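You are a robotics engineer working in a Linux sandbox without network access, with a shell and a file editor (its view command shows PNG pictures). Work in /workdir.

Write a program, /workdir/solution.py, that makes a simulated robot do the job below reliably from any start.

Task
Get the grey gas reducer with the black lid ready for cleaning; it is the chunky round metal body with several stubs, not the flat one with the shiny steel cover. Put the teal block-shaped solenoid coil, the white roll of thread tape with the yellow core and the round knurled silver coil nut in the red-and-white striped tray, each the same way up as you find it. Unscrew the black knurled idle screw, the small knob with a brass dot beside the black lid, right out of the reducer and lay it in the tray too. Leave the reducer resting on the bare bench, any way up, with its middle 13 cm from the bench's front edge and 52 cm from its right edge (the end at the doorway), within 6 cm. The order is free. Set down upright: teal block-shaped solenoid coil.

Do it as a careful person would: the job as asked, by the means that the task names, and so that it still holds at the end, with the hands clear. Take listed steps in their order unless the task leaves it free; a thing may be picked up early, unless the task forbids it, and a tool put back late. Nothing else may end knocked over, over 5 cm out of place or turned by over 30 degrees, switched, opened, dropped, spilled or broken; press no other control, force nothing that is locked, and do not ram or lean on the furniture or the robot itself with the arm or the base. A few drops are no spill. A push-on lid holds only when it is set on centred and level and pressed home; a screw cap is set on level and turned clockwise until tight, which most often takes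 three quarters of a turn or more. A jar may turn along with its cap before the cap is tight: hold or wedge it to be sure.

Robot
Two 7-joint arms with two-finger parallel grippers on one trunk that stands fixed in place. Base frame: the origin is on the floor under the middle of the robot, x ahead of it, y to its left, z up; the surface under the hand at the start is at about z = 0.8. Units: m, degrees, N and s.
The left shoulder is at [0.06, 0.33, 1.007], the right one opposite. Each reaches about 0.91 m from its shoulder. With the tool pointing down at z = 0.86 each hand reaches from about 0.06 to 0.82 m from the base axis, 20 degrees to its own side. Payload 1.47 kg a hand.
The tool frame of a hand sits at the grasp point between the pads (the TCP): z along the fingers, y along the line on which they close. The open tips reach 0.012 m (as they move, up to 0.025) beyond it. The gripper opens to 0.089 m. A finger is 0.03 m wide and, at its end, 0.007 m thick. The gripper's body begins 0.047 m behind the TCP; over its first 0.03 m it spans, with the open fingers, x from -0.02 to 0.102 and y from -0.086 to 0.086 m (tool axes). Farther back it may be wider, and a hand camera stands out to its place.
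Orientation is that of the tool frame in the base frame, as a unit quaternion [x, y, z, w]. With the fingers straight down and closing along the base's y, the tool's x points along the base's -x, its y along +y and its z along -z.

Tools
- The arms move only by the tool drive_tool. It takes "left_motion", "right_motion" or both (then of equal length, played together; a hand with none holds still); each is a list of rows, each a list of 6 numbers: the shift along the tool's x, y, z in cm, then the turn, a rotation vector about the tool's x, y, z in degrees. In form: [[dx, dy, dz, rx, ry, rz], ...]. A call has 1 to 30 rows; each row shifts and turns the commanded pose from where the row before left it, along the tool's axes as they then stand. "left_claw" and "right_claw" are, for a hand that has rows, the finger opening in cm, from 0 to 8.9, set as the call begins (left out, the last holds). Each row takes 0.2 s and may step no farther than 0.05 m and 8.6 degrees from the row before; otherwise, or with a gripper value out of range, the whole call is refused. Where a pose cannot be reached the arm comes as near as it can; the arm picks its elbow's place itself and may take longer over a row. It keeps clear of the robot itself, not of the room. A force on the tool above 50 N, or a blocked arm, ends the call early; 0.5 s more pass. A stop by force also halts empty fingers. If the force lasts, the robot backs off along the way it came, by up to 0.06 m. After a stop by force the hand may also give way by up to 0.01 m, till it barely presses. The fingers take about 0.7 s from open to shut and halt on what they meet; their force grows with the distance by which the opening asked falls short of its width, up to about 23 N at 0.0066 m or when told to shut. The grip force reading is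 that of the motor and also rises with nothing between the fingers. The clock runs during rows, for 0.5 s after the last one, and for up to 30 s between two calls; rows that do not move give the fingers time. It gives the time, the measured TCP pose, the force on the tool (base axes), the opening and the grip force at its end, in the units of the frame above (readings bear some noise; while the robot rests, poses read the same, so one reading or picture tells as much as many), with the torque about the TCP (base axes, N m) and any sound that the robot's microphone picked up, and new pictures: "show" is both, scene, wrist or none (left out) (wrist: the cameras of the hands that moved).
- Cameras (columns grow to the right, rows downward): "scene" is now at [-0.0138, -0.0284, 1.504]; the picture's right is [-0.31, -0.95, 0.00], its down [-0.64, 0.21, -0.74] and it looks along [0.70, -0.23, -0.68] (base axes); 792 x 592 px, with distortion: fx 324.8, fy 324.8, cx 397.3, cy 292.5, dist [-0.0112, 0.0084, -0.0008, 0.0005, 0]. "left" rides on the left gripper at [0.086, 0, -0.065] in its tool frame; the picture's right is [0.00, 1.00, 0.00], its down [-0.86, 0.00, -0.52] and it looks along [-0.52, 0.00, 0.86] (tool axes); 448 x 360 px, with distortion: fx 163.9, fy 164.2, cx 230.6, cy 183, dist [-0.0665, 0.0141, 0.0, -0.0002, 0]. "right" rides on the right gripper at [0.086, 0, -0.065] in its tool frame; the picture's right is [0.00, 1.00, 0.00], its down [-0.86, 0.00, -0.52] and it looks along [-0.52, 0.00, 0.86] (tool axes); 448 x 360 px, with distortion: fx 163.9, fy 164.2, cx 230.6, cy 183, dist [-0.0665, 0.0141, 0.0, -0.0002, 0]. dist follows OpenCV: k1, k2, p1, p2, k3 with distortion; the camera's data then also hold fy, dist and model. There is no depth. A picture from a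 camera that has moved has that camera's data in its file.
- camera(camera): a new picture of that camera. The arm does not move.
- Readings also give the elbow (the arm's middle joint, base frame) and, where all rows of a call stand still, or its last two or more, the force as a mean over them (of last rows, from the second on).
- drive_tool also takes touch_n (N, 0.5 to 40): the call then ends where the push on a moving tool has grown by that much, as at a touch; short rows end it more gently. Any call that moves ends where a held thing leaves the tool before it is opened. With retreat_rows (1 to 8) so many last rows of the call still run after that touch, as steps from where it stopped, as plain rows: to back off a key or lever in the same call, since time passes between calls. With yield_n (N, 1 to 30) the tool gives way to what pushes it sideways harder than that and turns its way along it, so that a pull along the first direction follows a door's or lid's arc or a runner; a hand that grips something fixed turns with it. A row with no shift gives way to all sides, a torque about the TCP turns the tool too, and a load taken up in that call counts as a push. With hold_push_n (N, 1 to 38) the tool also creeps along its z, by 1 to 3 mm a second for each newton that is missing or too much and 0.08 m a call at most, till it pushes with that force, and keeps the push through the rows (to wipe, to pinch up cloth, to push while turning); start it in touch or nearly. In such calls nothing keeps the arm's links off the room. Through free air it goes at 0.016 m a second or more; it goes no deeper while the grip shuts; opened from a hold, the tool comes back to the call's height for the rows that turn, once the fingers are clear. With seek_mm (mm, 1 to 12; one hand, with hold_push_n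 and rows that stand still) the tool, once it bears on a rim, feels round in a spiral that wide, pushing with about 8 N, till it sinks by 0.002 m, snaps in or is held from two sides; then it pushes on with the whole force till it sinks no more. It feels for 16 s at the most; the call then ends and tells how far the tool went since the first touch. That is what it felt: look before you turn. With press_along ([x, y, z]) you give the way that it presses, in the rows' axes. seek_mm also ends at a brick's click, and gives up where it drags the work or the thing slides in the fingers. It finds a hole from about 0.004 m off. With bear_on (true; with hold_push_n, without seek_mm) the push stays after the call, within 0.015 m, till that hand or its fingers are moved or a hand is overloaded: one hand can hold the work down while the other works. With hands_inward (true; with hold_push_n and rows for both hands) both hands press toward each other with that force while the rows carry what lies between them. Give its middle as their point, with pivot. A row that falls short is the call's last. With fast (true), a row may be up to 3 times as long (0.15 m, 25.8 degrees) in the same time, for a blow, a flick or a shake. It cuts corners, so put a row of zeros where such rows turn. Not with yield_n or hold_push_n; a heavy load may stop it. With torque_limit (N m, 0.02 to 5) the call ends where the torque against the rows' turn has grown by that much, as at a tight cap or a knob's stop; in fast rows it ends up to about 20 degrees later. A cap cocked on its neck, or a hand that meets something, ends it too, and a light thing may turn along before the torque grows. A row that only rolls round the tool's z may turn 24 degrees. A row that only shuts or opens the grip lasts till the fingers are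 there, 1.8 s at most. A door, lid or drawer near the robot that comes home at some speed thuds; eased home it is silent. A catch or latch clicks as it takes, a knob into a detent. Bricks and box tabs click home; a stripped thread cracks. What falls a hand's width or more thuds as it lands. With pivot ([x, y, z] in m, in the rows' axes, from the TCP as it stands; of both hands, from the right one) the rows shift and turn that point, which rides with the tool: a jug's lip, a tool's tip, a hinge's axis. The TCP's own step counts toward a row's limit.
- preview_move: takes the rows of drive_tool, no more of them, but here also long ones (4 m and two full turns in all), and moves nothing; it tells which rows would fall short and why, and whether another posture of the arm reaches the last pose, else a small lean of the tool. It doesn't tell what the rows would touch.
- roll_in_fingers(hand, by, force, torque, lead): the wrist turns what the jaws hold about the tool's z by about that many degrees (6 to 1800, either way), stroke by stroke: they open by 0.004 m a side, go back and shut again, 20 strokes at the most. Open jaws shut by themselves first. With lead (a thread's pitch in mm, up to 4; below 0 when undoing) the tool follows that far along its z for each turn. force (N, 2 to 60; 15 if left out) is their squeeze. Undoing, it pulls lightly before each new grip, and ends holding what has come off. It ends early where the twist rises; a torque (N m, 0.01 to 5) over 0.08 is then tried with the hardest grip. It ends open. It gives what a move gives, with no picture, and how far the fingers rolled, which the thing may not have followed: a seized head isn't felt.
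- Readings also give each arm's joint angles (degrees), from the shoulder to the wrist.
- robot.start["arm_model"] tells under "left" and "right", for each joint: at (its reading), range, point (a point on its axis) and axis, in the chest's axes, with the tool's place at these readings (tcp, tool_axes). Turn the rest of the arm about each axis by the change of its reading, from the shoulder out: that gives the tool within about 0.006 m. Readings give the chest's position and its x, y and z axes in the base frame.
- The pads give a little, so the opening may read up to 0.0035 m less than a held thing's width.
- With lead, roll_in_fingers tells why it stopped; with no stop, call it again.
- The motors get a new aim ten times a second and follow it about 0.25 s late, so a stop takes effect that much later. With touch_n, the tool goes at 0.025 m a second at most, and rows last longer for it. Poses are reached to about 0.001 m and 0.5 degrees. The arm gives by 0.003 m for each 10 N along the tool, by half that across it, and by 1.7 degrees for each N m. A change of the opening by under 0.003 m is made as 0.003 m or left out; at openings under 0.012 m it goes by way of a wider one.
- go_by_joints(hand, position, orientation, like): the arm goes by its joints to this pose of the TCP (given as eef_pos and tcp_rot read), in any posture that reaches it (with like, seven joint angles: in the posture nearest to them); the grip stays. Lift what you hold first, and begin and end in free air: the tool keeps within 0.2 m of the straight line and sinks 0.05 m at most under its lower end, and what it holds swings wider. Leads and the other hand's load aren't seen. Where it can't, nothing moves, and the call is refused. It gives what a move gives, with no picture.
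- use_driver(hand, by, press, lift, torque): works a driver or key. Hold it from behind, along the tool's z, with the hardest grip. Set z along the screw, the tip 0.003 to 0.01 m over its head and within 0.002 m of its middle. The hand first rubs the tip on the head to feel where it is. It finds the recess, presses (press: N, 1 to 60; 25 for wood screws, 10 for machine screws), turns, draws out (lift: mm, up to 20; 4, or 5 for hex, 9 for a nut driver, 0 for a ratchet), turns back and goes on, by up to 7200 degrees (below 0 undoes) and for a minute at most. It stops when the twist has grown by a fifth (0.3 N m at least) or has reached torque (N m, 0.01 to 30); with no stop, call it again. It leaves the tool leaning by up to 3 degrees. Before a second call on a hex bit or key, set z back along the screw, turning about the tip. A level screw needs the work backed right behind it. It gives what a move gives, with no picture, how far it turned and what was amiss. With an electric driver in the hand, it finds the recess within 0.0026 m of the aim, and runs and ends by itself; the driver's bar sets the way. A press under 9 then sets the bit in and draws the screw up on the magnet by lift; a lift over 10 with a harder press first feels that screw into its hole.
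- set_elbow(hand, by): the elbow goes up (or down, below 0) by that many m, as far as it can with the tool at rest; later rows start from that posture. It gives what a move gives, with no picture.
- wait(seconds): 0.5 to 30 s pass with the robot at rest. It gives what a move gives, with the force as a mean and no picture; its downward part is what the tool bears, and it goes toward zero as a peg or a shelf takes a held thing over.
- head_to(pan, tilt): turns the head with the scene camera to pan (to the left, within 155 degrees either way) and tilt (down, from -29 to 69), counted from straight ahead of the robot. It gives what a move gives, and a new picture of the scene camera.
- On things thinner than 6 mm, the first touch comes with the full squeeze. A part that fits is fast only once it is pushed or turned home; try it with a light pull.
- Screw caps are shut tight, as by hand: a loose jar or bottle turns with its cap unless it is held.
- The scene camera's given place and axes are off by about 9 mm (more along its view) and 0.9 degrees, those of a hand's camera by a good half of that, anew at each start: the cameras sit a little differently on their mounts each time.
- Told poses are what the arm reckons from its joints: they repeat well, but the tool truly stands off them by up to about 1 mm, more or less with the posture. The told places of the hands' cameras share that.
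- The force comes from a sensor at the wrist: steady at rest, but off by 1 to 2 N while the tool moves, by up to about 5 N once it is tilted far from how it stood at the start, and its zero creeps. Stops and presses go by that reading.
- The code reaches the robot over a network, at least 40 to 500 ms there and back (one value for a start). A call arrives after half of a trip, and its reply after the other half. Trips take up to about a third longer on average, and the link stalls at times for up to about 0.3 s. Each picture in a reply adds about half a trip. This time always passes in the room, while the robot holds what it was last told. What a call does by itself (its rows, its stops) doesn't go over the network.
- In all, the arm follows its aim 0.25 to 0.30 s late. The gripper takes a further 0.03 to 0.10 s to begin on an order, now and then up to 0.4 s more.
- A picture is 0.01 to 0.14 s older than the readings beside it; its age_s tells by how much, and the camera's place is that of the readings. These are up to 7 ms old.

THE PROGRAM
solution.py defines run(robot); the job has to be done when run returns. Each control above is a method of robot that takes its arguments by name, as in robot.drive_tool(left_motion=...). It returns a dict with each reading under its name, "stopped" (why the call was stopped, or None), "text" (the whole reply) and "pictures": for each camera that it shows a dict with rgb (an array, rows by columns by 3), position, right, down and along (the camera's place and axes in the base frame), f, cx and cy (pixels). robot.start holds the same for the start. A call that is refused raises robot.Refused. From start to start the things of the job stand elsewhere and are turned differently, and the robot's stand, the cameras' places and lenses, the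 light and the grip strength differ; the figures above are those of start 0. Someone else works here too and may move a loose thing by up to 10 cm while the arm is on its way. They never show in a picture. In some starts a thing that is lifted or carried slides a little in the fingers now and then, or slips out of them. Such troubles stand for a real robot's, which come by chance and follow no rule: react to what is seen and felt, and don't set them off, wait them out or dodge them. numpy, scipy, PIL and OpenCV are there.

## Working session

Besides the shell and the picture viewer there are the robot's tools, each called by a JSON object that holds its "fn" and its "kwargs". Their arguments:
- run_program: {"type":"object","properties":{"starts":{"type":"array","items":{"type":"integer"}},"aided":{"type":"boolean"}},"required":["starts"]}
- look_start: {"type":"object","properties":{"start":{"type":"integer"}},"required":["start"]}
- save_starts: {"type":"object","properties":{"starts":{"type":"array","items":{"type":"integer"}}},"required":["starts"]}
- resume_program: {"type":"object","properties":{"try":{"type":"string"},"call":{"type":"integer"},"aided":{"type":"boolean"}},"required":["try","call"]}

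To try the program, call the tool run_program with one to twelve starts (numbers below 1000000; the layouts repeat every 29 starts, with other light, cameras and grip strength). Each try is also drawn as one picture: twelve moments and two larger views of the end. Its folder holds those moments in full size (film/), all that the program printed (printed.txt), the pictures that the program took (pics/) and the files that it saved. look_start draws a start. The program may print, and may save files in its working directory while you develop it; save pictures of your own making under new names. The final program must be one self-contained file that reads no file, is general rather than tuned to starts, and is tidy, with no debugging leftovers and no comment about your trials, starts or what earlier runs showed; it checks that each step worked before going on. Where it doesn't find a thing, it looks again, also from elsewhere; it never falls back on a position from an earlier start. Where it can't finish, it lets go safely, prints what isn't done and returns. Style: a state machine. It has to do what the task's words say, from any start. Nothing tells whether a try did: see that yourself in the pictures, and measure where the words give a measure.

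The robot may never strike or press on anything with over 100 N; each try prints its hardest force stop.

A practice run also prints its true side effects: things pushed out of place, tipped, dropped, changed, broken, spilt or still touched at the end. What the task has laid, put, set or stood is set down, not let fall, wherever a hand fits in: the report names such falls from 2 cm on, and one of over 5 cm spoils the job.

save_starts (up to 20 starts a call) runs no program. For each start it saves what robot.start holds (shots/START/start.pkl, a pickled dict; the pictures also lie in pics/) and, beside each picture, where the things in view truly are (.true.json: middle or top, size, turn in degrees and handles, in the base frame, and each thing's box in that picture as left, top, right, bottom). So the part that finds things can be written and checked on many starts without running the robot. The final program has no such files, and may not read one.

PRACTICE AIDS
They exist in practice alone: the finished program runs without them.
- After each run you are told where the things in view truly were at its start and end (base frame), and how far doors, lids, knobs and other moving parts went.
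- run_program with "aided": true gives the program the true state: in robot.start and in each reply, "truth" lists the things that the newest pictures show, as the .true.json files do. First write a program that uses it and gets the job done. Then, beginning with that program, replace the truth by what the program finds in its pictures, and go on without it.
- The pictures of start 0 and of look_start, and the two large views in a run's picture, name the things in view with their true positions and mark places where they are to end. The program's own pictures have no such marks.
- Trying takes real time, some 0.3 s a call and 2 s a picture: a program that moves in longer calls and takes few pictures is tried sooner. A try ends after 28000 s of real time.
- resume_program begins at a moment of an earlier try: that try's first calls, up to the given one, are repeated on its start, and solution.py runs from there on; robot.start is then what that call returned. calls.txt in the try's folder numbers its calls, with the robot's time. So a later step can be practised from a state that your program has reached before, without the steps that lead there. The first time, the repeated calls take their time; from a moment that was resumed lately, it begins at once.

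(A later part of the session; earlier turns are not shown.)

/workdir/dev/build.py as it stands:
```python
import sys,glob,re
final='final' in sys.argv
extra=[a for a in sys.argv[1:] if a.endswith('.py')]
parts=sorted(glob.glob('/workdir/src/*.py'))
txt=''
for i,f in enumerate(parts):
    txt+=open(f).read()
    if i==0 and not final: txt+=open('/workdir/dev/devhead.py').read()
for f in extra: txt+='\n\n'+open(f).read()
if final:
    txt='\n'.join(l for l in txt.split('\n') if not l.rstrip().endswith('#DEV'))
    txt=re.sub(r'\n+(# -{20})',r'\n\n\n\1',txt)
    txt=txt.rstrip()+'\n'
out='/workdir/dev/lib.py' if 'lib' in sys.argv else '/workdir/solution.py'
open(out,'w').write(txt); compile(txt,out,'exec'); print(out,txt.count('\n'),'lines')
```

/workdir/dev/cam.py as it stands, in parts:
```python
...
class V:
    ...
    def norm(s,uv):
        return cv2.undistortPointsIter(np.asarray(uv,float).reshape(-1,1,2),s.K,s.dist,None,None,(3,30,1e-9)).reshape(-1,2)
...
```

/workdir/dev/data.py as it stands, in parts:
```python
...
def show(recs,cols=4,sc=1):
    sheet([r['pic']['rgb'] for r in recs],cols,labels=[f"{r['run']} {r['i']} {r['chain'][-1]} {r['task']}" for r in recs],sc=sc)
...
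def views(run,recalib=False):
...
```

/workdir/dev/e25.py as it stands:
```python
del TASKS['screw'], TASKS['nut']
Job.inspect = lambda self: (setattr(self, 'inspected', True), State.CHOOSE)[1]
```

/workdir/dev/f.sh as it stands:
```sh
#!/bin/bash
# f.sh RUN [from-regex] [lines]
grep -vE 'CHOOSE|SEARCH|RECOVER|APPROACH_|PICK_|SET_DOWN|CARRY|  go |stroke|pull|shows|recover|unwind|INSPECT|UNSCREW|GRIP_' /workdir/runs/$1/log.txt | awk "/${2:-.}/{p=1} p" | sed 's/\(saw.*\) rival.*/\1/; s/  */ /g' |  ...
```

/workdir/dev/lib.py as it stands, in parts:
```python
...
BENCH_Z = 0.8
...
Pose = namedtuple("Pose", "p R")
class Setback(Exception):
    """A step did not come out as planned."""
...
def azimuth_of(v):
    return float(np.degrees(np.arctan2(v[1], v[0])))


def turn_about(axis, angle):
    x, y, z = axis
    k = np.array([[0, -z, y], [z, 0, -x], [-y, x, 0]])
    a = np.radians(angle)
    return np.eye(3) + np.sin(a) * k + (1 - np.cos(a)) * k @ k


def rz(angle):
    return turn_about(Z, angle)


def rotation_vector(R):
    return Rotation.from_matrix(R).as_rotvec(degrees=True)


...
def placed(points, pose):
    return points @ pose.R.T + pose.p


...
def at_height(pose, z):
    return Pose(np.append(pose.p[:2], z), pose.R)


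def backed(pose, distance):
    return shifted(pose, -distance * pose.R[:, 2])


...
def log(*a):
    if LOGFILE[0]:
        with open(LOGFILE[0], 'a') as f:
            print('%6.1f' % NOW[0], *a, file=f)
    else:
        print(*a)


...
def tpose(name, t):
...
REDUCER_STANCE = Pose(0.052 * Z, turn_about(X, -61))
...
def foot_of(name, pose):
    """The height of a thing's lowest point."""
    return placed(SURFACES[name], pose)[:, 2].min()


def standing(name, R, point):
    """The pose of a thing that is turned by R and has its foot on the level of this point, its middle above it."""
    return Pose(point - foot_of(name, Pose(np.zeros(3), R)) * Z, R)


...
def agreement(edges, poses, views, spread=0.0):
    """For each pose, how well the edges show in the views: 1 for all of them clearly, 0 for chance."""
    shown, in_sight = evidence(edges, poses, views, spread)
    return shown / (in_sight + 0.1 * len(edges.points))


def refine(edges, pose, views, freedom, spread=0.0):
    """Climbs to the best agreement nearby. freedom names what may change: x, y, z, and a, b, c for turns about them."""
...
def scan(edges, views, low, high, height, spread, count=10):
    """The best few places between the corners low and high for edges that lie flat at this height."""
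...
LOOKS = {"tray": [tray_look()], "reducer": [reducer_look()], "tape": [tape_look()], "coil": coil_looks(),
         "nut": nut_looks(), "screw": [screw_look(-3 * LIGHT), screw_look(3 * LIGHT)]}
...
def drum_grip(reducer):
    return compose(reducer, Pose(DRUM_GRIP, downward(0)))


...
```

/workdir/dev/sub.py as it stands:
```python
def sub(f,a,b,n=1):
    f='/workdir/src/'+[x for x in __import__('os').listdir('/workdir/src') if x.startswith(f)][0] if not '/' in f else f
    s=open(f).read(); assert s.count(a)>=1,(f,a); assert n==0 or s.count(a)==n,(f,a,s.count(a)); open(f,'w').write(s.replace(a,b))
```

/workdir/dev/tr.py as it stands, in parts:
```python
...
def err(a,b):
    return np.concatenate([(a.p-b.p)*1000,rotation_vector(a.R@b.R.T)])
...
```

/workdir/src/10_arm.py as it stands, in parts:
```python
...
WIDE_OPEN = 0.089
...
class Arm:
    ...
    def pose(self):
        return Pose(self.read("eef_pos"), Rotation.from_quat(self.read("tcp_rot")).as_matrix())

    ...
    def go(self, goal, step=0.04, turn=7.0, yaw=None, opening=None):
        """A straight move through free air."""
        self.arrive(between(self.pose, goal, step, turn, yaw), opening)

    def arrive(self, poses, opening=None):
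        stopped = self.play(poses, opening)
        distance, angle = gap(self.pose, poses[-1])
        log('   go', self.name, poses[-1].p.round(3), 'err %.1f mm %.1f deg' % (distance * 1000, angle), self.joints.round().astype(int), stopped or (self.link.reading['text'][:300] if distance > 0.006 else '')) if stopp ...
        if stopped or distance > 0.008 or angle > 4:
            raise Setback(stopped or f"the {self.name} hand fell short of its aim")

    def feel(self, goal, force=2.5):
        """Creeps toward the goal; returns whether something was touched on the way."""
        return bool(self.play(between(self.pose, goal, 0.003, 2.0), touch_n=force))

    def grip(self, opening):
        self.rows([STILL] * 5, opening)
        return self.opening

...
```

```bash
cd /workdir && for r in runs/035_start*; do echo "$r: $(awk '/GRIP_REDUCER/{p=1} p' $r/log.txt | grep -E ' short| width| down|SETBACK|recover' | sed 's/  */ /g' | cut -c1-75 | head -8 | tr '\n' '|')"; done; dev/f.sh 035_start100 . 70
```

```text
runs/035_start100:  226.6 short 0.8 0.3 [-2.7 -2.7 -2.6] [ -12.8 76.8 63.9 59.7 -3.9 37.4 -165| 228.6 width 0.0748 [-2.85 -1.74 -1.66]| 239.4 down True [ 1.3 -1.6 16. ] [-1.6 -5.2 -3.3] 0.0728|
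runs/035_start107:  137.8 short 1.0 0.3 [ 2.9 -1. 0.5] [ -14. 73. 64.4 74.3 -5.3 25.9 -161.1]| 139.7 width 0.0751 [ 2.62 -0.61 0.29]| 153.1 down True [-0.4 1.3 -0.4] [ 1.9 0. -8.4] 0.0747|
runs/035_start26:  131.4 short 0.9 0.1 [-1. -0.3 -1.7] [ -2.3 77.8 58.9 49.2 1.5 39. -165.7]| 133.6 width 0.0751 [-1.12 -0.77 -1.58]| 146.7 down True [-1.1 -0. 3.3] [ -0.6 -0.1 -11.3] 0.0751|
runs/035_start30:  143.7 short 3.4 0.2 [ 2.7 0.4 -2.9] [ -3.5 76.2 57.8 52.3 2.9 37.2 -166.2]| 145.7 width 0.0749 [ 2.57 0.8 -1.12]| 159.5 down True [ 0.2 0.3 -0. ] [ 2.2 2.2 -10.8] 0.0749|
runs/035_start31:  148.5 short 0.7 0.3 [ 0.6 -0.2 -0.8] [ -23.8 75.3 69.6 80.8 -12.3 26.9 -16| 150.8 width 0.0752 [-0.28 0.24 1.32]| 164.7 down True [-0.4 1.6 -0.2] [ 1.4 1.6 -9.7] 0.0752|
runs/035_start33:  135.4 short 1.0 0.5 [0.2 0. 0.9] [ -23.3 74.3 68.7 80.8 -11.6 26.7 -159.9]| 137.6 width 0.0752 [0.36 0.2 2.56]| 150.9 down True [-0.3 0.8 0.1] [ 0.8 1.8 -9.5] 0.0748|
runs/035_start34:  134.9 short 1.0 0.3 [ 0.2 -0.5 -1.7] [ -31. 75.3 71.3 84.4 -13. 30.1 -161.| 137.0 width 0.0753 [-0.75 -0.98 -0.34]| 149.7 down True [ 0.7 0. -0.4] [ 0.2 0.1 -11.1] 0.0753|
runs/035_start36:  124.3 short 1.9 0.1 [ 0.3 -0.1 -0.3] [ -22.8 73.4 67.9 80. -8.2 27.9 -161.| 126.4 width 0.0748 [-1.07 -1.89 -0.42]| 139.7 down True [ 1.3 0.7 -0.1] [ 2.2 0.8 -8.8] 0.0748|
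 0.0 SURVEY 
 19.1 calib 680 1088 [ -1.73 1.62 -15.94 0.1 0.08 0.11]
 19.1 saw tray 8 views 0.66/436 err [ 2.5 -1.2 0.6] yaw 0.2 tilt 0/0
 19.1 saw reducer 8 views 0.62/275 err [0.5 2.2 1. ] yaw 1.0 tilt 61/61
 19.1 saw tape 8 views 0.80/350 err [ 0.1 1.5 -0.2] yaw 0.0 tilt 6/0
 19.1 saw coil 8 views 0.65/421 err [ 1.7 0.8 -0.3] yaw 0.4 tilt 2/0
 19.1 saw nut 8 views 0.65/251 err [ 1.8 -0. -1.9] yaw 0.0 tilt 0/0
 19.1 corner [ 0.332 -0.399 0.8 ] 0.0 0.75 0.65
 19.1 plan right [0.63 0.123 0.832] heading 28 lean 15 w 0.055 open 0.075 
 52.2 saw tape 1 views 0.76/51 err [-0.3 -0.2 -0.2] yaw 0.0 tilt 0/0 
 54.3 saw tape 1 views 0.77/51 err [-0.4 -0.5 -0.2] yaw 0.0 tilt 0/0 
 59.4 width 0.054 [-1.3 -0.5 -0.13]
 59.4 carry foot 0.835 heading 165 slot [ 2. -0. 10.]
 64.4 ~ tape [0.625, 0.119, 0.813] -148.0 0 -> [0.581, 0.044, 0.812] -113.0 7
 64.4 SETBACK stopped in row 18 (right hand): the held thing left the tool; the commanded pose is now the measured one
 85.0 saw tape 4 views 0.78/185 err [-0.5 0.2 -0.6] yaw 0.0 tilt 8/7
 85.0 plan right [0.58 0.044 0.827] heading 43 lean 0 w 0.055 open 0.075 
 93.2 saw tape 1 views 0.72/47 err [-1.2 -0.3 -0.6] yaw 0.0 tilt 0/7 
 94.5 saw tape 1 views 0.67/44 err [-1.9 -0.7 -0.6] yaw 0.0 tilt 0/7 
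 100.2 width 0.0564 [ 0.87 -1.28 1.69]
 100.2 carry foot 0.835 heading 30 slot [ 2. -0. 10.]
 102.2 SETBACK stopped in row 5 (right hand): the held thing left the tool; the commanded pose is now the measured one
 121.2 saw tape 4 views 0.78/184 err [-0.2 -0.1 -0.5] yaw 0.0 tilt 7/7
 121.2 plan right [0.579 0.044 0.827] heading 31 lean 0 w 0.055 open 0.075 
 130.0 saw tape 1 views 0.71/46 err [-0.7 -0.1 -0.5] yaw 0.0 tilt 0/7 
 131.3 saw tape 1 views 0.67/44 err [-1.1 -0.6 -0.5] yaw 0.0 tilt 0/7 
 136.6 width 0.054 [ 0.49 -1.02 1.43]
 136.6 carry foot 0.835 heading 30 slot [ 2. -0. 10.]
 141.0 ~ tape [0.579, 0.043, 0.812] -112.0 7 -> [0.464, -0.12, 0.843] -112.0 7
 143.9 ~ tape [0.464, -0.12, 0.843] -112.0 7 -> [0.464, -0.119, 0.815] -112.0 6
 143.9 down True [ 0.5 -0.3 3. ] [-0.2 -0.1 0. ] 0.054
 145.7 ~ tape [0.464, -0.119, 0.815] -112.0 6 -> [0.464, -0.119, 0.812] -113.0 0
 147.3 saw tape 1 views 0.62/41 err [ 0.1 -0.5 -1.4] yaw 0.0 tilt 0/0 
 147.3 plan right [ 0.65 -0.054 0.852] heading -35 lean 30 w 0.036 open 0.056 
 151.8 ~ coil [0.645, -0.052, 0.825] -125.0 0 -> [0.72, -0.033, 0.825] -122.0 0
 151.8 missed coil 1 views rival 0.02/2 at [ 0.649 -0.063 0.824] truth [0.721, -0.032, 0.825]
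 168.8 saw coil 4 views 0.58/185 err [ 0.4 -0.9 -0.9] yaw -1.5 tilt 3/0
 168.8 plan right [ 0.719 -0.037 0.85 ] heading 58 lean 45 w 0.051 open 0.071 
 181.2 saw coil 1 views 0.60/58 err [ 0. 0.1 -0.9] yaw -0.4 tilt 0/0 
 182.3 saw coil 1 views 0.60/56 err [-0.1 -0.5 -0.9] yaw -0.6 tilt 0/0 
 188.5 width 0.0512 [-2.8 -1.91 -1.78]
 188.5 carry foot 0.839 heading 90 slot [-50. -4. 21.]
 193.7 ~ coil [0.721, -0.032, 0.825] -121.0 0 -> [0.459, -0.169, 0.859] -89.0 0
 197.3 ~ coil [0.46, -0.17, 0.859] -89.0 0 -> [0.461, -0.17, 0.824] -89.0 0
 197.3 down True [0.5 0.1 0.4] [-2.4 -1.8 -2. ] 0.0512
 200.7 saw coil 1 views 0.57/50 err [-0.2 -0.7 -1.4] yaw 0.9 tilt 0/0 
 218.0 saw reducer 3 views 0.60/119 err [-0.5 0.1 0.1] yaw 0.2 tilt 61/61 
 219.8 saw reducer 1 views 0.54/36 err [-0.5 -0.3 0.1] yaw -0.2 tilt 61/61 
 219.8 saw reducer 4 views 0.61/156 err [-0.4 0.1 0.2] yaw 0.1 tilt 61/61 
 226.6 short 0.8 0.3 [-2.7 -2.7 -2.6] [ -12.8 76.8 63.9 59.7 -3.9 37.4 -165.6]
 228.6 width 0.0748 [-2.85 -1.74 -1.66]
 228.6 carry bench foot 0.820 heading -177 slot [242. -1. 52.]
 236.8 ~ reducer [0.783, 0.032, 0.858] 168.0 61 -> [0.5, 0.115, 0.865] 175.0 51
 236.8 ~ screw [0.707, 0.019, 0.912] 168.0 61 -> [0.423, 0.103, 0.917] 175.0 51
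 238.0 ~ reducer [0.5, 0.115, 0.865] 175.0 51 -> [0.467, 0.124, 0.866] 176.0 51
 238.0 ~ screw [0.423, 0.103, 0.917] 175.0 51 -> [0.389, 0.111, 0.917] 176.0 51
 239.4 down True [ 1.3 -1.6 16. ] [-1.6 -5.2 -3.3] 0.0728
 241.2 ~ reducer [0.468, 0.123, 0.865] 176.0 51 -> [0.468, 0.118, 0.859] 176.0 56
 241.2 ~ screw [0.39, 0.109, 0.917] 176.0 51 -> [0.391, 0.099, 0.91] 176.0 56
 243.3 ~ reducer [0.468, 0.118, 0.859] 176.0 56 -> [0.47, 0.101, 0.852] 176.0 61
 243.3 ~ screw [0.391, 0.099, 0.91] 176.0 56 -> [0.397, 0.078, 0.907] 176.0 61
 243.3 missed reducer 1 views rival 0.17/11 at [0.465 0.123 0.852] truth [0.47, 0.101, 0.852]
 266.4 saw reducer 3 views 0.63/152 err [-0.7 0.5 0.4] yaw 0.6 tilt 61/61
 266.4 FINISH reducer
```

```bash
cd /workdir && python3 - <<'E'
import sys
sys.path.insert(0,'dev')
from sub import sub
sub('50','''            arm.grip(WIDE_OPEN)
            arm.go(backed(arm.pose, 0.10), step=0.015)
''','''            arm.grip(WIDE_OPEN)  # if it has tipped in the grip, it now lies on the lower finger and sinks with it
            arm.feel(at_height(arm.pose, BENCH_Z + drum_grip(REDUCER_STANCE).p[2]), 6.0)
            log('   sunk', (1000 * (arm.pose.p[2] - BENCH_Z - drum_grip(REDUCER_STANCE).p[2])).round(1), arm.force)  #DEV
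            arm.go(backed(arm.pose, 0.10), step=0.015)
''')
E
cat > dev/e26.py <<'E'
import random as _random
_n = [0]
def dev_carry(job, way):
    if job.hold.name != 'reducer':
        return
    _n[0] += 1
    if _n[0] > 3:
        return
    rng = _random.Random(hash((round(float(job.link.robot.start['right_eef_pos'][0]), 4), _n[0])))
    k = max(4, int(len(way) * rng.uniform(0.4, 0.7)))
    job.arm.arrive(way[:k])
    turn = rng.uniform(-25, 5)
    a = job.arm
    try:
        a.go(Pose(a.pose.p, rz(turn) @ a.pose.R), turn=3.0)
    except Setback as e:
        log('   inject turn failed', e)
    log('   INJECT', k, len(way), round(turn))
    job.arm.grip(0.085)
    job.link.reading['stopped'] = 'the held thing left the tool'
    raise Setback('injected drop')
E
python3 dev/build.py dev/e25.py dev/e26.py
```

```text
/workdir/solution.py 1674 lines
```

{"fn": "run_program", "kwargs": {"starts": [100,26,27,28,34], "aided": true}}

```text
start 100: the program ran to its end; ended at 341 s after 150 calls; force stops 0; side effects: none; picture: runs/036_start100/film.png
truly, at the start (base frame, m): teal solenoid coil middle [0.645, -0.052, 0.825], turned -125.0 degrees; striped card tray top [0.46, -0.12, 0.802], turned -90.0 degrees; thread tape spool middle [0.625, 0.119, 0.813], turned -147.0 degrees; knurled coil nut middle [0.705, -0.11, 0.811], turned -90.0 degrees; black-lidded gas reducer middle [0.783, 0.032, 0.857], turned 168.0 degrees; bench front strip top [0.46, 0.23, 0.8], turned -90.0 degrees; striped card tray middle [0.46, -0.12, 0.81], turned -90.0 degrees; black knurled idle screw middle [0.707, 0.019, 0.912], turned 168.0 degrees; hex key middle [0.625, -0.181, 0.807], turned -88.0 degrees
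truly, at the end (base frame, m): teal solenoid coil middle [0.461, -0.169, 0.824], turned -90.0 degrees; striped card tray top [0.46, -0.12, 0.802], turned -90.0 degrees; thread tape spool middle [0.461, -0.119, 0.812], turned -9.0 degrees; knurled coil nut middle [0.705, -0.11, 0.811], turned -90.0 degrees; black-lidded gas reducer middle [0.463, 0.123, 0.852], turned -177.0 degrees; bench front strip top [0.46, 0.23, 0.8], turned -90.0 degrees; cotton waste wad middle [0.672, 0.708, 0.82]
truly, parts that move: pliers jaw turns from 0 (shut) to 32 (open) degrees: 0 at the start, 0 to 0 on the way, 0 at the end

start 26: the program ran to its end; ended at 393 s after 175 calls; force stops 0; side effects: none; picture: runs/036_start26/film.png
truly, at the start (base frame, m): teal solenoid coil middle [0.645, -0.002, 0.825], turned -125.0 degrees; striped card tray top [0.46, -0.07, 0.802], turned -90.0 degrees; thread tape spool middle [0.626, 0.142, 0.813], turned 171.0 degrees; knurled coil nut middle [0.705, -0.06, 0.811], turned -90.0 degrees; black-lidded gas reducer middle [0.783, 0.082, 0.857], turned 168.0 degrees; bench front strip top [0.46, 0.28, 0.8], turned -90.0 degrees; striped card tray middle [0.46, -0.07, 0.81], turned -90.0 degrees; hex key middle [0.625, -0.131, 0.807], turned -88.0 degrees
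truly, at the end (base frame, m): teal solenoid coil middle [0.463, -0.118, 0.824], turned -180.0 degrees; striped card tray top [0.46, -0.07, 0.802], turned -90.0 degrees; thread tape spool middle [0.463, -0.069, 0.812], turned -65.0 degrees; knurled coil nut middle [0.705, -0.06, 0.811], turned -90.0 degrees; black-lidded gas reducer middle [0.461, 0.171, 0.852], turned -177.0 degrees; bench front strip top [0.46, 0.28, 0.8], turned -90.0 degrees; cotton waste wad middle [0.672, 0.758, 0.82]
truly, parts that move: pliers jaw turns from 0 (shut) to 32 (open) degrees: 0 at the start, 0 to 0 on the way, 0 at the end

start 27: the program ran to its end; ended at 360 s after 161 calls; force stops 0; side effects: none; picture: runs/036_start27/film.png
truly, at the start (base frame, m): teal solenoid coil middle [0.595, -0.052, 0.825], turned -125.0 degrees; striped card tray top [0.41, -0.12, 0.802], turned -90.0 degrees; thread tape spool middle [0.569, 0.125, 0.813], turned 106.0 degrees; knurled coil nut middle [0.655, -0.11, 0.811], turned -90.0 degrees; black-lidded gas reducer middle [0.733, 0.032, 0.857], turned 168.0 degrees; bench front strip top [0.41, 0.23, 0.8], turned -90.0 degrees; black knurled idle screw middle [0.657, 0.019, 0.912], turned 168.0 degrees; striped card tray middle [0.41, -0.12, 0.81], turned -90.0 degrees; hex key middle [0.575, -0.181, 0.807], turned -88.0 degrees
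truly, at the end (base frame, m): teal solenoid coil middle [0.412, -0.169, 0.824], turned 180.0 degrees; striped card tray top [0.41, -0.12, 0.802], turned -90.0 degrees; thread tape spool middle [0.412, -0.119, 0.812], turned 107.0 degrees; knurled coil nut middle [0.655, -0.11, 0.811], turned -90.0 degrees; black-lidded gas reducer middle [0.503, 0.044, 0.857], turned 159.0 degrees; bench front strip top [0.41, 0.23, 0.8], turned -90.0 degrees; cotton waste wad middle [0.622, 0.708, 0.82]
truly, parts that move: pliers jaw turns from 0 (shut) to 32 (open) degrees: 0 at the start, 0 to 0 on the way, 0 at the end
Not done: the reducer does not rest at its place on the bare bench.

start 28: the program ran to its end; ended at 362 s after 144 calls; force stops 0; side effects: none; picture: runs/036_start28/film.png
truly, at the start (base frame, m): teal solenoid coil middle [0.595, -0.052, 0.825], turned -125.0 degrees; striped card tray top [0.41, -0.12, 0.802], turned -90.0 degrees; thread tape spool middle [0.582, 0.117, 0.813], turned -180.0 degrees; knurled coil nut middle [0.655, -0.11, 0.811], turned -90.0 degrees; black-lidded gas reducer middle [0.733, 0.032, 0.857], turned 168.0 degrees; bench front strip top [0.41, 0.23, 0.8], turned -90.0 degrees; striped card tray middle [0.41, -0.12, 0.81], turned -90.0 degrees; black knurled idle screw middle [0.657, 0.019, 0.912], turned 168.0 degrees; hex key middle [0.575, -0.181, 0.807], turned -88.0 degrees
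truly, at the end (base frame, m): teal solenoid coil middle [0.413, -0.165, 0.824], turned -180.0 degrees; striped card tray top [0.41, -0.12, 0.802], turned -90.0 degrees; thread tape spool middle [0.413, -0.118, 0.812], turned -165.0 degrees; knurled coil nut middle [0.655, -0.11, 0.811], turned -90.0 degrees; black-lidded gas reducer middle [0.412, 0.122, 0.852], turned -177.0 degrees; bench front strip top [0.41, 0.23, 0.8], turned -90.0 degrees; cotton waste wad middle [0.622, 0.708, 0.82]
truly, parts that move: pliers jaw turns from 0 (shut) to 32 (open) degrees: 0 at the start, 0 to 0 on the way, 0 at the end

start 34: the program ran to its end; ended at 422 s after 155 calls; force stops 0; side effects: none; picture: runs/036_start34/film.png
truly, at the start (base frame, m): teal solenoid coil middle [0.595, -0.102, 0.825], turned -125.0 degrees; striped card tray top [0.41, -0.17, 0.802], turned -90.0 degrees; thread tape spool middle [0.571, 0.049, 0.813], turned -84.0 degrees; knurled coil nut middle [0.655, -0.16, 0.811], turned -90.0 degrees; black-lidded gas reducer middle [0.733, -0.018, 0.857], turned 168.0 degrees; bench front strip top [0.41, 0.18, 0.8], turned -90.0 degrees; striped card tray middle [0.41, -0.17, 0.81], turned -90.0 degrees; black knurled idle screw middle [0.657, -0.031, 0.912], turned 168.0 degrees; hex key middle [0.575, -0.231, 0.807], turned -88.0 degrees; green screwdriver middle [0.612, -0.316, 0.817], turned -107.0 degrees
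truly, at the end (base frame, m): teal solenoid coil middle [0.413, -0.219, 0.824], turned 180.0 degrees; striped card tray top [0.41, -0.17, 0.802], turned -90.0 degrees; thread tape spool middle [0.411, -0.168, 0.812], turned -56.0 degrees; knurled coil nut middle [0.655, -0.16, 0.811], turned -90.0 degrees; black-lidded gas reducer middle [0.409, 0.071, 0.852], turned -177.0 degrees; bench front strip top [0.41, 0.18, 0.8], turned -90.0 degrees; cotton waste wad middle [0.622, 0.658, 0.82]
truly, parts that move: pliers jaw turns from 0 (shut) to 32 (open) degrees: 0 at the start, 0 to 0 on the way, 0 at the end
```

```bash
cd /workdir && for r in runs/036_start*; do echo "== $r"; awk '/GRIP_REDUCER/{p=1} p' $r/log.txt | grep -E ' short| sunk| down|SETBACK|INJECT|inject|~ reducer|missed' | sed 's/  */ /g' | cut -c1-118 | head -24; done | grep -v "SETBACK injected" | cut -c1-120 | head -120
```

```text
== runs/036_start100
 148.7 short 0.9 0.2 [-3.6 -1.6 -2.6] [ -13.5 80.4 69.3 58. -12. 39.2 -162.1]
 156.2 ~ reducer [0.783, 0.032, 0.857] 168.0 61 -> [0.642, 0.078, 0.868] 168.0 53
 157.8 INJECT 18 33 -6
 159.6 ~ reducer [0.638, 0.079, 0.868] 163.0 53 -> [0.638, 0.074, 0.863] 163.0 57
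 163.4 sunk 12.1 [-2.3 -2.7 -4.8]
 191.5 short 1.4 0.3 [-4.7 -2.2 -2.4] [ -27.4 63.3 67. 108.3 -7.4 2.1 -153.3]
 197.8 ~ reducer [0.641, 0.068, 0.858] 163.0 61 -> [0.607, 0.08, 0.872] 166.0 60
 202.8 ~ reducer [0.607, 0.08, 0.872] 166.0 60 -> [0.611, 0.075, 0.872] 142.0 60
 202.8 INJECT 8 21 -24
 204.6 ~ reducer [0.611, 0.075, 0.872] 142.0 60 -> [0.608, 0.073, 0.867] 142.0 53
 208.6 ~ reducer [0.608, 0.071, 0.865] 142.0 55 -> [0.606, 0.07, 0.857] 142.0 61
 208.6 sunk 9.8 [-6.4 -2.9 -5.9]
 211.4 ~ reducer [0.606, 0.07, 0.857] 142.0 61 -> [0.594, 0.067, 0.856] 140.0 62
 250.4 short 0.8 0.4 [-4.6 -2.3 -2.3] [ -12.3 47.7 56.8 125.4 11.2 -36.6 -144.9]
 260.3 ~ reducer [0.593, 0.067, 0.856] 140.0 62 -> [0.512, 0.101, 0.871] 166.0 59
 261.3 INJECT 25 37 2
 263.1 ~ reducer [0.513, 0.101, 0.872] 168.0 59 -> [0.511, 0.099, 0.866] 168.0 50
 267.1 ~ reducer [0.51, 0.098, 0.864] 167.0 52 -> [0.51, 0.094, 0.856] 167.0 58
 267.1 sunk 8.8 [-5.1 -6.8 -7. ]
 269.9 ~ reducer [0.51, 0.094, 0.856] 167.0 58 -> [0.505, 0.08, 0.852] 165.0 61
 313.3 short 0.8 0.4 [-3.6 -1.8 -2.9] [ -34.2 57.3 72. 133.6 -6. -12.6 -152. ]
== runs/036_start26
 197.2 short 0.7 0.3 [-1. -0.4 -1.5] [ -2.1 77.3 57.8 49.5 2.4 38.3 -165.8]
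 206.1 ~ reducer [0.783, 0.082, 0.857] 168.0 61 -> [0.6, 0.135, 0.871] 177.0 60
 207.9 INJECT 21 33 -7
 213.9 ~ reducer [0.601, 0.13, 0.865] 170.0 55 -> [0.599, 0.128, 0.857] 169.0 61
 213.9 sunk 9.7 [-1.7 -3. -5.6]
 216.8 ~ reducer [0.599, 0.128, 0.857] 169.0 61 -> [0.589, 0.12, 0.856] 167.0 62
 243.8 short 0.4 0.2 [-2.5 -0.8 -1. ] [ -22.4 63. 66.3 113.3 -11. -5.8 -153.9]
 250.3 ~ reducer [0.592, 0.12, 0.856] 167.0 62 -> [0.579, 0.126, 0.876] 168.0 62
 254.9 INJECT 7 18 -22
 256.8 ~ reducer [0.583, 0.122, 0.876] 146.0 62 -> [0.581, 0.119, 0.87] 147.0 51
 260.5 ~ reducer [0.58, 0.117, 0.868] 147.0 53 -> [0.579, 0.114, 0.861] 147.0 58
 260.5 sunk 14.3 [-1.8 -2.9 -8.5]
 263.3 ~ reducer [0.579, 0.114, 0.861] 147.0 58 -> [0.559, 0.096, 0.854] 136.0 63
 303.1 short 0.8 0.3 [-2.6 -0.5 -1. ] [ -4. 46.8 54.7 126.5 16.3 -44.3 -137.3]
 310.4 ~ reducer [0.559, 0.096, 0.854] 136.0 63 -> [0.539, 0.119, 0.869] 143.0 49
 314.4 ~ reducer [0.539, 0.119, 0.869] 143.0 49 -> [0.535, 0.126, 0.869] 129.0 50
 314.4 INJECT 16 40 -23
 317.2 ~ reducer [0.535, 0.126, 0.869] 129.0 50 -> [0.529, 0.126, 0.864] 133.0 52
 320.6 sunk 18.0 [-3.8 -2.4 -7. ]
 322.8 ~ reducer [0.527, 0.123, 0.861] 134.0 55 -> [0.511, 0.111, 0.852] 127.0 61
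 358.3 short 0.3 0.3 [-1.9 -0.5 -1.6] [ 12.9 39.8 47.6 127.3 34.1 -50.9 -132.7]
== runs/036_start27
 125.2 short 1.0 0.2 [ 1.4 -0.4 -1.6] [ -23. 73.6 67.9 80.6 -8.9 27.3 -161.5]
 134.4 ~ reducer [0.733, 0.032, 0.857] 168.0 61 -> [0.56, 0.08, 0.873] 176.0 61
 137.6 INJECT 20 33 -9
 143.2 sunk 17.9 [ 1.4 -1.6 -8.3]
 146.2 ~ reducer [0.561, 0.074, 0.864] 167.0 56 -> [0.55, 0.052, 0.856] 167.0 62
 188.4 short 1.2 0.1 [ 1.9 -0.4 -1.6] [ -38.2 61.5 70.9 129. -15. -7.9 -154.3]
 195.2 ~ reducer [0.551, 0.052, 0.856] 168.0 62 -> [0.519, 0.068, 0.875] 171.0 61
 198.8 INJECT 9 19 -13
 200.7 ~ reducer [0.52, 0.066, 0.875] 158.0 61 -> [0.519, 0.063, 0.869] 158.0 52
 204.5 sunk 17.5 [ 0.9 -2.5 -7.8]
 207.5 ~ reducer [0.517, 0.06, 0.864] 157.0 56 -> [0.503, 0.044, 0.857] 159.0 60
 230.2 missed reducer 3 views rival 0.41/39 at [ 0.499 -0.011 0.866] truth [0.503, 0.044, 0.857]
 240.3 missed reducer 3 views rival 0.35/44 at [0.539 0.065 0.847] truth [0.503, 0.044, 0.857]
 268.5 missed reducer 8 views rival 0.35/39 at [ 0.983 -0.106 0.853] truth [0.503, 0.044, 0.857]
 283.6 missed reducer 3 views rival 0.41/39 at [ 0.5 -0.011 0.866] truth [0.503, 0.044, 0.857]
 294.3 missed reducer 3 views rival 0.35/43 at [0.53 0.065 0.85 ] truth [0.503, 0.044, 0.857]
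 322.5 missed reducer 8 views rival 0.34/98 at [ 0.474 -0.007 0.856] truth [0.503, 0.044, 0.857]
 338.6 missed reducer 3 views rival 0.41/39 at [ 0.5 -0.011 0.866] truth [0.503, 0.044, 0.857]
 349.6 missed reducer 3 views rival 0.36/45 at [0.519 0.073 0.866] truth [0.503, 0.044, 0.857]
== runs/036_start28
 137.1 short 0.7 0.4 [-0.2 0.1 0.8] [ -22.9 74.2 68.5 79.8 -9.8 28. -161.6]
 146.6 ~ reducer [0.733, 0.032, 0.857] 168.0 61 -> [0.538, 0.088, 0.872] 177.0 60
 151.1 INJECT 22 33 -20
 157.4 ~ reducer [0.539, 0.082, 0.865] 156.0 55 -> [0.537, 0.081, 0.857] 156.0 61
 157.4 sunk 9.4 [-1.9 -1.7 -3.5]
 159.6 ~ reducer [0.537, 0.081, 0.857] 156.0 61 -> [0.531, 0.069, 0.854] 155.0 63
 205.3 short 1.3 0.2 [-0.4 0.1 0.3] [ 149.2 -56.6 -109.9 134.5 -0.2 -25.4 -151.4]
 213.7 ~ reducer [0.532, 0.069, 0.854] 155.0 63 -> [0.466, 0.098, 0.873] 170.0 61
 215.1 INJECT 17 26 -3
 217.1 ~ reducer [0.466, 0.098, 0.873] 167.0 61 -> [0.466, 0.096, 0.867] 167.0 49
 220.8 sunk 13.9 [-1.2 -4.1 -4.4]
 223.7 ~ reducer [0.464, 0.091, 0.86] 167.0 55 -> [0.457, 0.074, 0.852] 164.0 61
 265.8 short 1.2 0.2 [0. 0.2 0.5] [ 144.8 -53. -105.7 143.1 -1.4 -21.1 -152.2]
 273.2 ~ reducer [0.457, 0.074, 0.852] 164.0 61 -> [0.437, 0.094, 0.872] 172.0 60
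 277.7 INJECT 12 20 -21
 279.9 ~ reducer [0.44, 0.091, 0.872] 152.0 61 -> [0.438, 0.089, 0.864] 151.0 51
 284.1 ~ reducer [0.437, 0.088, 0.863] 151.0 53 -> [0.435, 0.084, 0.855] 150.0 59
 284.1 sunk 7.4 [-3. -4.5 -2.8]
 286.3 ~ reducer [0.435, 0.084, 0.855] 150.0 59 -> [0.427, 0.07, 0.852] 150.0 61
 327.2 short 0.8 0.3 [-0.2 0.7 0.5] [ 157.3 -44. -109. 150.5 9. -44.8 -140.6]
 338.6 ~ reducer [0.427, 0.07, 0.853] 150.0 61 -> [0.412, 0.124, 0.873] -177.0 61
== runs/036_start34
 131.4 short 0.4 0.3 [ 0.5 -0.3 -1.6] [ -31. 74.9 71.1 84.6 -12.2 30. -161.9]
 140.4 ~ reducer [0.733, -0.018, 0.857] 168.0 61 -> [0.56, 0.03, 0.871] 176.0 60
 142.5 INJECT 20 33 -7
 148.7 ~ reducer [0.56, 0.024, 0.865] 168.0 55 -> [0.558, 0.023, 0.857] 168.0 61
 148.7 sunk 8.8 [-1.3 -4. -5.5]
 151.7 ~ reducer [0.558, 0.023, 0.857] 168.0 61 -> [0.547, 0.007, 0.856] 167.0 62
 207.4 short 1.4 0.5 [ 0. -0.7 -1.3] [ -48.2 63.3 73.4 133.3 -20.1 -4.4 -154. ]
 214.6 ~ reducer [0.549, 0.007, 0.856] 167.0 62 -> [0.484, 0.037, 0.874] 174.0 61
 216.2 INJECT 12 19 4
 218.1 ~ reducer [0.484, 0.038, 0.875] 179.0 61 -> [0.484, 0.035, 0.868] 179.0 48
 221.8 sunk 17.8 [-0.5 -2.6 -8.2]
 224.8 ~ reducer [0.484, 0.03, 0.863] 178.0 52 -> [0.481, 0.005, 0.852] 175.0 61
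 300.5 short 1.0 0.3 [-0.1 -0.4 -1.6] [ 124.3 -69.2 -103. 137.4 -35.8 9. -142.5]
 306.5 ~ reducer [0.481, 0.005, 0.852] 175.0 61 -> [0.481, 0.005, 0.873] 175.0 60
 307.7 INJECT 6 15 2
 309.7 ~ reducer [0.481, 0.005, 0.873] 177.0 61 -> [0.481, 0.002, 0.867] 177.0 49
 313.4 sunk 16.3 [-0.6 -3.2 -7.6]
 316.4 ~ reducer [0.481, -0.001, 0.861] 177.0 54 -> [0.474, -0.021, 0.852] 173.0 61
 390.7 short 0.5 0.3 [ 0.2 -0.6 -1.5] [ 119.2 -63.8 -101.1 143.4 -19.8 5.2 -155. ]
 399.1 ~ reducer [0.474, -0.021, 0.852] 173.0 61 -> [0.411, 0.07, 0.872] -178.0 61
 401.9 ~ reducer [0.411, 0.07, 0.872] -178.0 61 -> [0.409, 0.071, 0.853] -177.0 61
```

```bash
cd /workdir && cat dev/data.py | head -60; sed -n 1,40p dev/tr.py
```

```text
import pickle,cv2,numpy as np,glob,re
def load(run):
    out=[]
    with open(f'/workdir/runs/{run}/views.pkl','rb') as h:
        while True:
            try: r=pickle.load(h)
            except EOFError: break
            r['pic']['rgb']=cv2.imdecode(np.frombuffer(r['png'],np.uint8),1); r['run']=run; r['i']=len(out); out.append(r)
    return out
def runs(pat=''):
    return sorted(f.split('/')[-2] for f in glob.glob(f'/workdir/runs/{pat}*/views.pkl'))
def sheet(ims,cols=4,out='/workdir/dev/m.png',labels=None,sc=1):
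    ims=[cv2.resize(np.ascontiguousarray(i[...,::-1]) if i.ndim==3 else cv2.cvtColor(i,cv2.COLOR_GRAY2BGR),None,fx=sc,fy=sc,interpolation=cv2.INTER_CUBIC) for i in ims]
    h=max(i.shape[0] for i in ims); w=max(i.shape[1] for i in ims)
    ims=[cv2.copyMakeBorder(i,0,h-i.shape[0],0,w-i.shape[1],0) for i in ims]
    if labels:
        for i,l in zip(ims,labels): cv2.putText(i,l,(3,12),0,0.42,(0,255,0),1)
    while len(ims)%cols: ims.append(np.zeros_like(ims[0]))
    cv2.imwrite(out,np.vstack([np.hstack(ims[i:i+cols]) for i in range(0,len(ims),cols)]))
def show(recs,cols=4,sc=1):
    sheet([r['pic']['rgb'] for r in recs],cols,labels=[f"{r['run']} {r['i']} {r['chain'][-1]} {r['task']}" for r in recs],sc=sc)
import os
def views(run,recalib=False):
    import lib
    recs=load(run); f=f'/workdir/runs/{run}/calib.pkl'
    for r in recs:
        h=r['cam']; rd=r['reading']
        r['pose']=lib.Pose(np.array(rd[h+'_eef_pos']),lib.Rotation.from_quat(rd[h+'_tcp_rot']).as_matrix())
        r['v']=lib.View(r['pic'],[lib.placed(p,r['pose']) for p in lib.hand_outline(rd[h+'_opening'])])
    if os.path.exists(f) and not recalib: err=pickle.load(open(f,'rb'))
    else:
        err={}
        for h in ('right','left'):
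            vs=[r['v'] for r in recs if r['cam']==h][:8]
            if len(vs)>=6: err[h]=lib.mounting_error(vs)
        pickle.dump(err,open(f,'wb'))
    for r in recs: r['v'].correct(err.get(r['cam'],np.zeros(6)))
    return recs
import sys; sys.path.insert(0,'/workdir/dev')
from data import *; import lib; from lib import *
import time
def err(a,b):
    return np.concatenate([(a.p-b.p)*1000,rotation_vector(a.R@b.R.T)])
def draw(v,edges,pose,col=(0,255,0),half=None,size=300):
    c=pose.p+pose.R@edges.points.mean(0); half=half or 1.4*np.linalg.norm(edges.points-edges.points.mean(0),axis=1).max()
    u=v.project(c); s=max(8,int(2*half/np.linalg.norm(v.p-c)*164))
    im=cv2.resize(cv2.getRectSubPix(v.rgb,(s,s),tuple(u)),(size,size),interpolation=cv2.INTER_CUBIC); im=np.uint8(255*(im/255)**0.7)
    e=moved(edges,pose); tw=unit(v.p-e.points); fr=(e.facing*tw).sum(-1); w=np.where(e.outline,np.clip(0.5-8*(e.outward*tw).sum(-1),0,1)*np.clip(0.5+8*fr,0,1),np.clip(3*fr-0.3,0,1))
    for q in (v.project(e.points[w>0.3])-u)*size/s+size/2-0.5: cv2.circle(im,(int(round(q[0])),int(round(q[1]))),1,col,-1)
    return im
def moved(edges, pose):
    return edges._replace(points=placed(edges.points, pose), outward=edges.outward @ pose.R.T,
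                          facing=edges.facing @ pose.R.T)
```

```bash
cd /workdir && python3 dev/build.py lib >/dev/null && cat > dev/t34.py <<'E'
from tr import *
lib.log=lambda *a:None
recs=views('036_start27')
sel=[r for r in recs if 210<r['time']<241]
show(sel,3,1.3)
T=lib.tpose('reducer',sel[-1]['truth']['reducer']); print(sel[-1]['truth']['reducer'])
look=LOOKS['reducer'][0]
for vs in ([r['v'] for r in sel[:3]],[r['v'] for r in sel[3:]]):
    p,s=refine(look.edges,T,vs,'xyzabc',0.003); p,s=refine(look.edges,p,vs,'xyzabc'); print(s,err(p,T).round(1))
    plug=placed(look.mark,p); print('plug',plug.round(3), rotation_vector((rz(-azimuth_of(p.R[:,0]))@p.R)@REDUCER_STANCE.R.T).round(1))
    for att in look.attitudes:
        h=placed(look.mark,standing('reducer',att,0.803*Z))[2]
        pk=scan(look.blob,vs,T.p[:2]-.2,T.p[:2]+.2,h,look.spread,60)
        d=[np.linalg.norm(q[:2]-plug[:2]) for q in pk]
        print(round(h,3),len(pk),int(np.argmin(d)),round(min(d),4))
E
cd dev && python3 t34.py
```

```text
{'name': 'black-lidded gas reducer', 'centre': [0.503, 0.044, 0.857], 'size': [0.171, 0.127, 0.188], 'yaw': 159.0, 'tilt': 60, 'foot_top_z': [0.739, 0.975]}
0.25797727597708114 [-30.   10.7  -3.2   6.8  21.7   3.2]
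plug [0.438 0.08  0.94 ] [  1.8 -22.8   0.4]
0.919 60 18 0.0162
0.925 60 46 0.0075
0.916 60 13 0.0114
0.2409182814821346 [-9.8  6.1 -0.9  5.1  6.6 -6.5]
plug [0.443 0.088 0.93 ] [-1.  -8.1 -0.1]
0.919 60 19 0.0205
0.925 60 43 0.015
0.916 60 9 0.0195
```

View /workdir/dev/m.png

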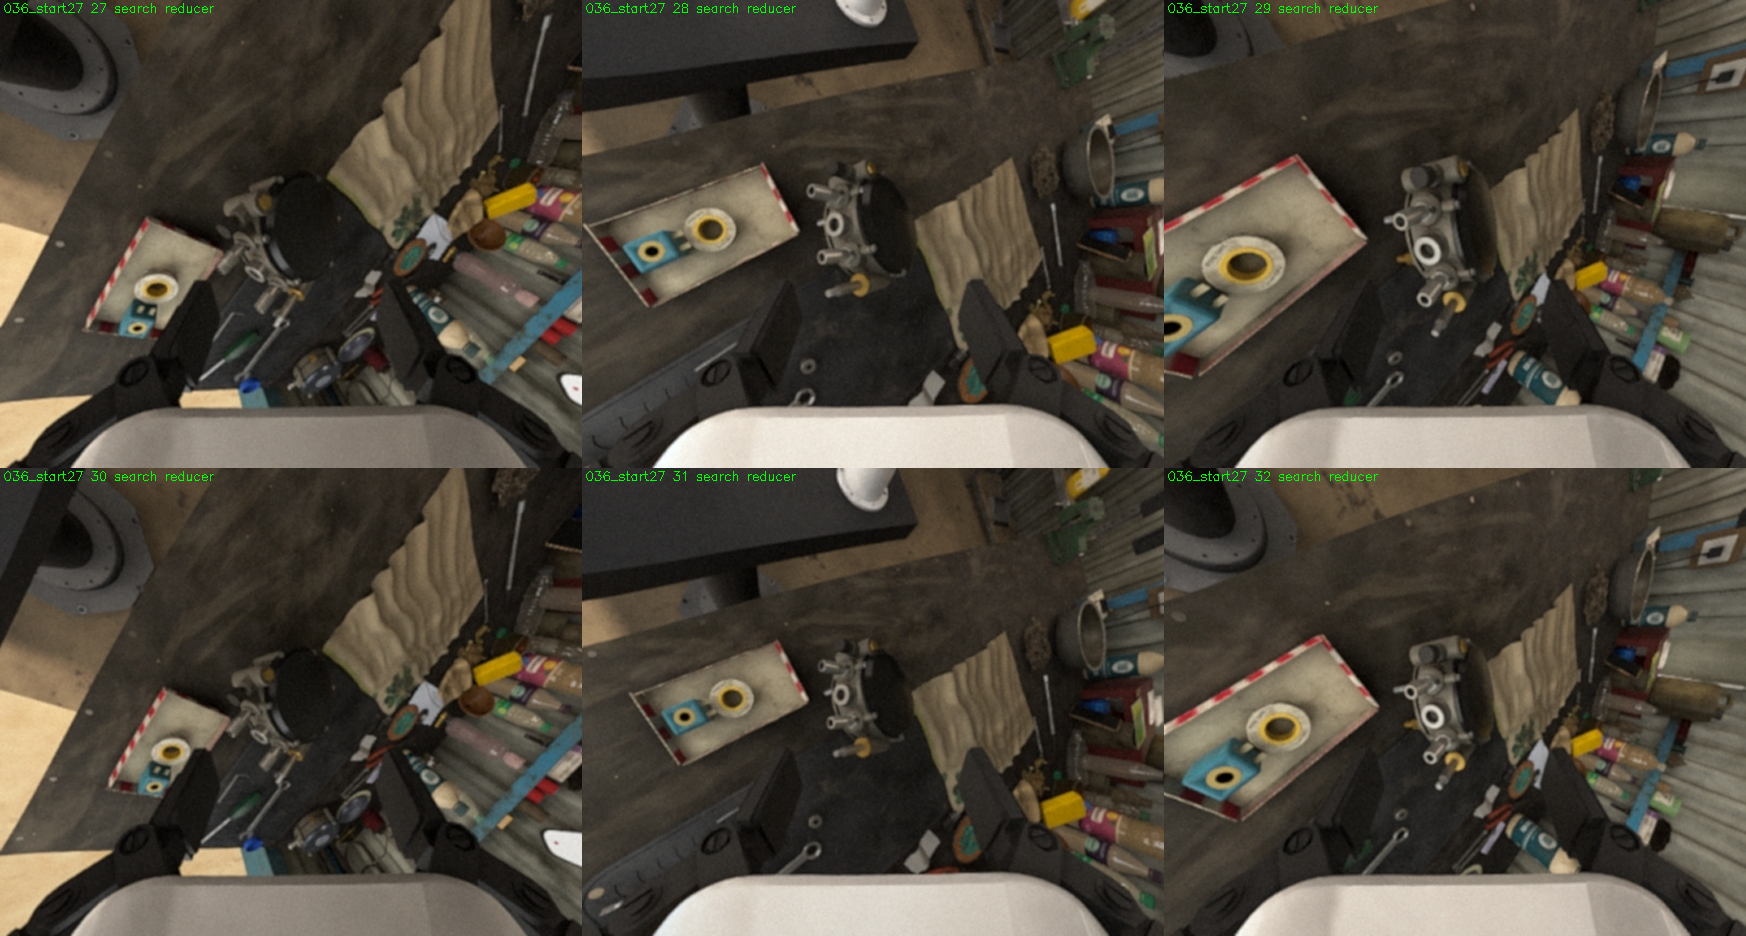

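```bash
cd /workdir && cat > dev/t35.py <<'E'
from tr import *
lib.log=lambda *a:None
recs=views('036_start27')
sel=[r for r in recs if 210<r['time']<241]
T=lib.tpose('reducer',sel[-1]['truth']['reducer'])
look=LOOKS['reducer'][0]
vs=[r['v'] for r in sel]
res=[]
for roll in range(-15,16,3):
  for yaw in (-6,-3,0,3,6):
    S=Pose(T.p,rz(159+yaw)@turn_about(Y,roll)@REDUCER_STANCE.R)
    p,s=refine(look.edges,S,vs,'xyzabc',0.003); p,s=refine(look.edges,p,vs,'xyzabc'); res.append((s,roll,yaw,p))
res.sort(key=lambda r:-r[0])
for s,roll,yaw,p in res[:4]:
    print(round(s,2),roll,yaw,((p.p-T.p)*1000).round(1),round(azimuth_of(p.R[:,0]),1),rotation_vector((rz(-azimuth_of(p.R[:,0]))@p.R)@REDUCER_STANCE.R.T).round(1),foot_of('reducer',p).round(4))
p=res[0][3]; plug=placed(look.mark,p); print(plug)
for V in (vs[:3],vs[3:]):
    print('agree',agreement(look.edges,[p],V))
    for att in look.attitudes:
        h=placed(look.mark,standing('reducer',att,0.803*Z))[2]
        pk=scan(look.blob,V,T.p[:2]-.2,T.p[:2]+.2,h,look.spread,60)
        d=[np.linalg.norm(q[:2]-plug[:2]) for q in pk]
        print(round(h,3),len(pk),int(np.argmin(d)),round(min(d),4))
E
cd dev && python3 t35.py
```

```text
0.68 9 3 [ 0.6 -0.4 -0.9] 159.4 [ 1.7 11.9 -0.2] 0.7983
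0.68 15 -6 [ 0.4 -0.3 -1. ] 159.5 [ 1.7 11.8 -0.2] 0.7982
0.68 12 -6 [ 0.5 -0.4 -1. ] 159.4 [ 1.8 11.8 -0.2] 0.7982
0.68 3 6 [ 0.4 -0.5 -1.1] 159.5 [ 1.9 11.7 -0.2] 0.7979
[0.43059986 0.0854215  0.90342003]
agree [0.68852131]
0.919 60 17 0.0082
0.925 60 14 0.0102
0.916 60 31 0.0062
agree [0.64723356]
0.919 60 19 0.0082
0.925 60 22 0.0102
0.916 60 9 0.0091
```

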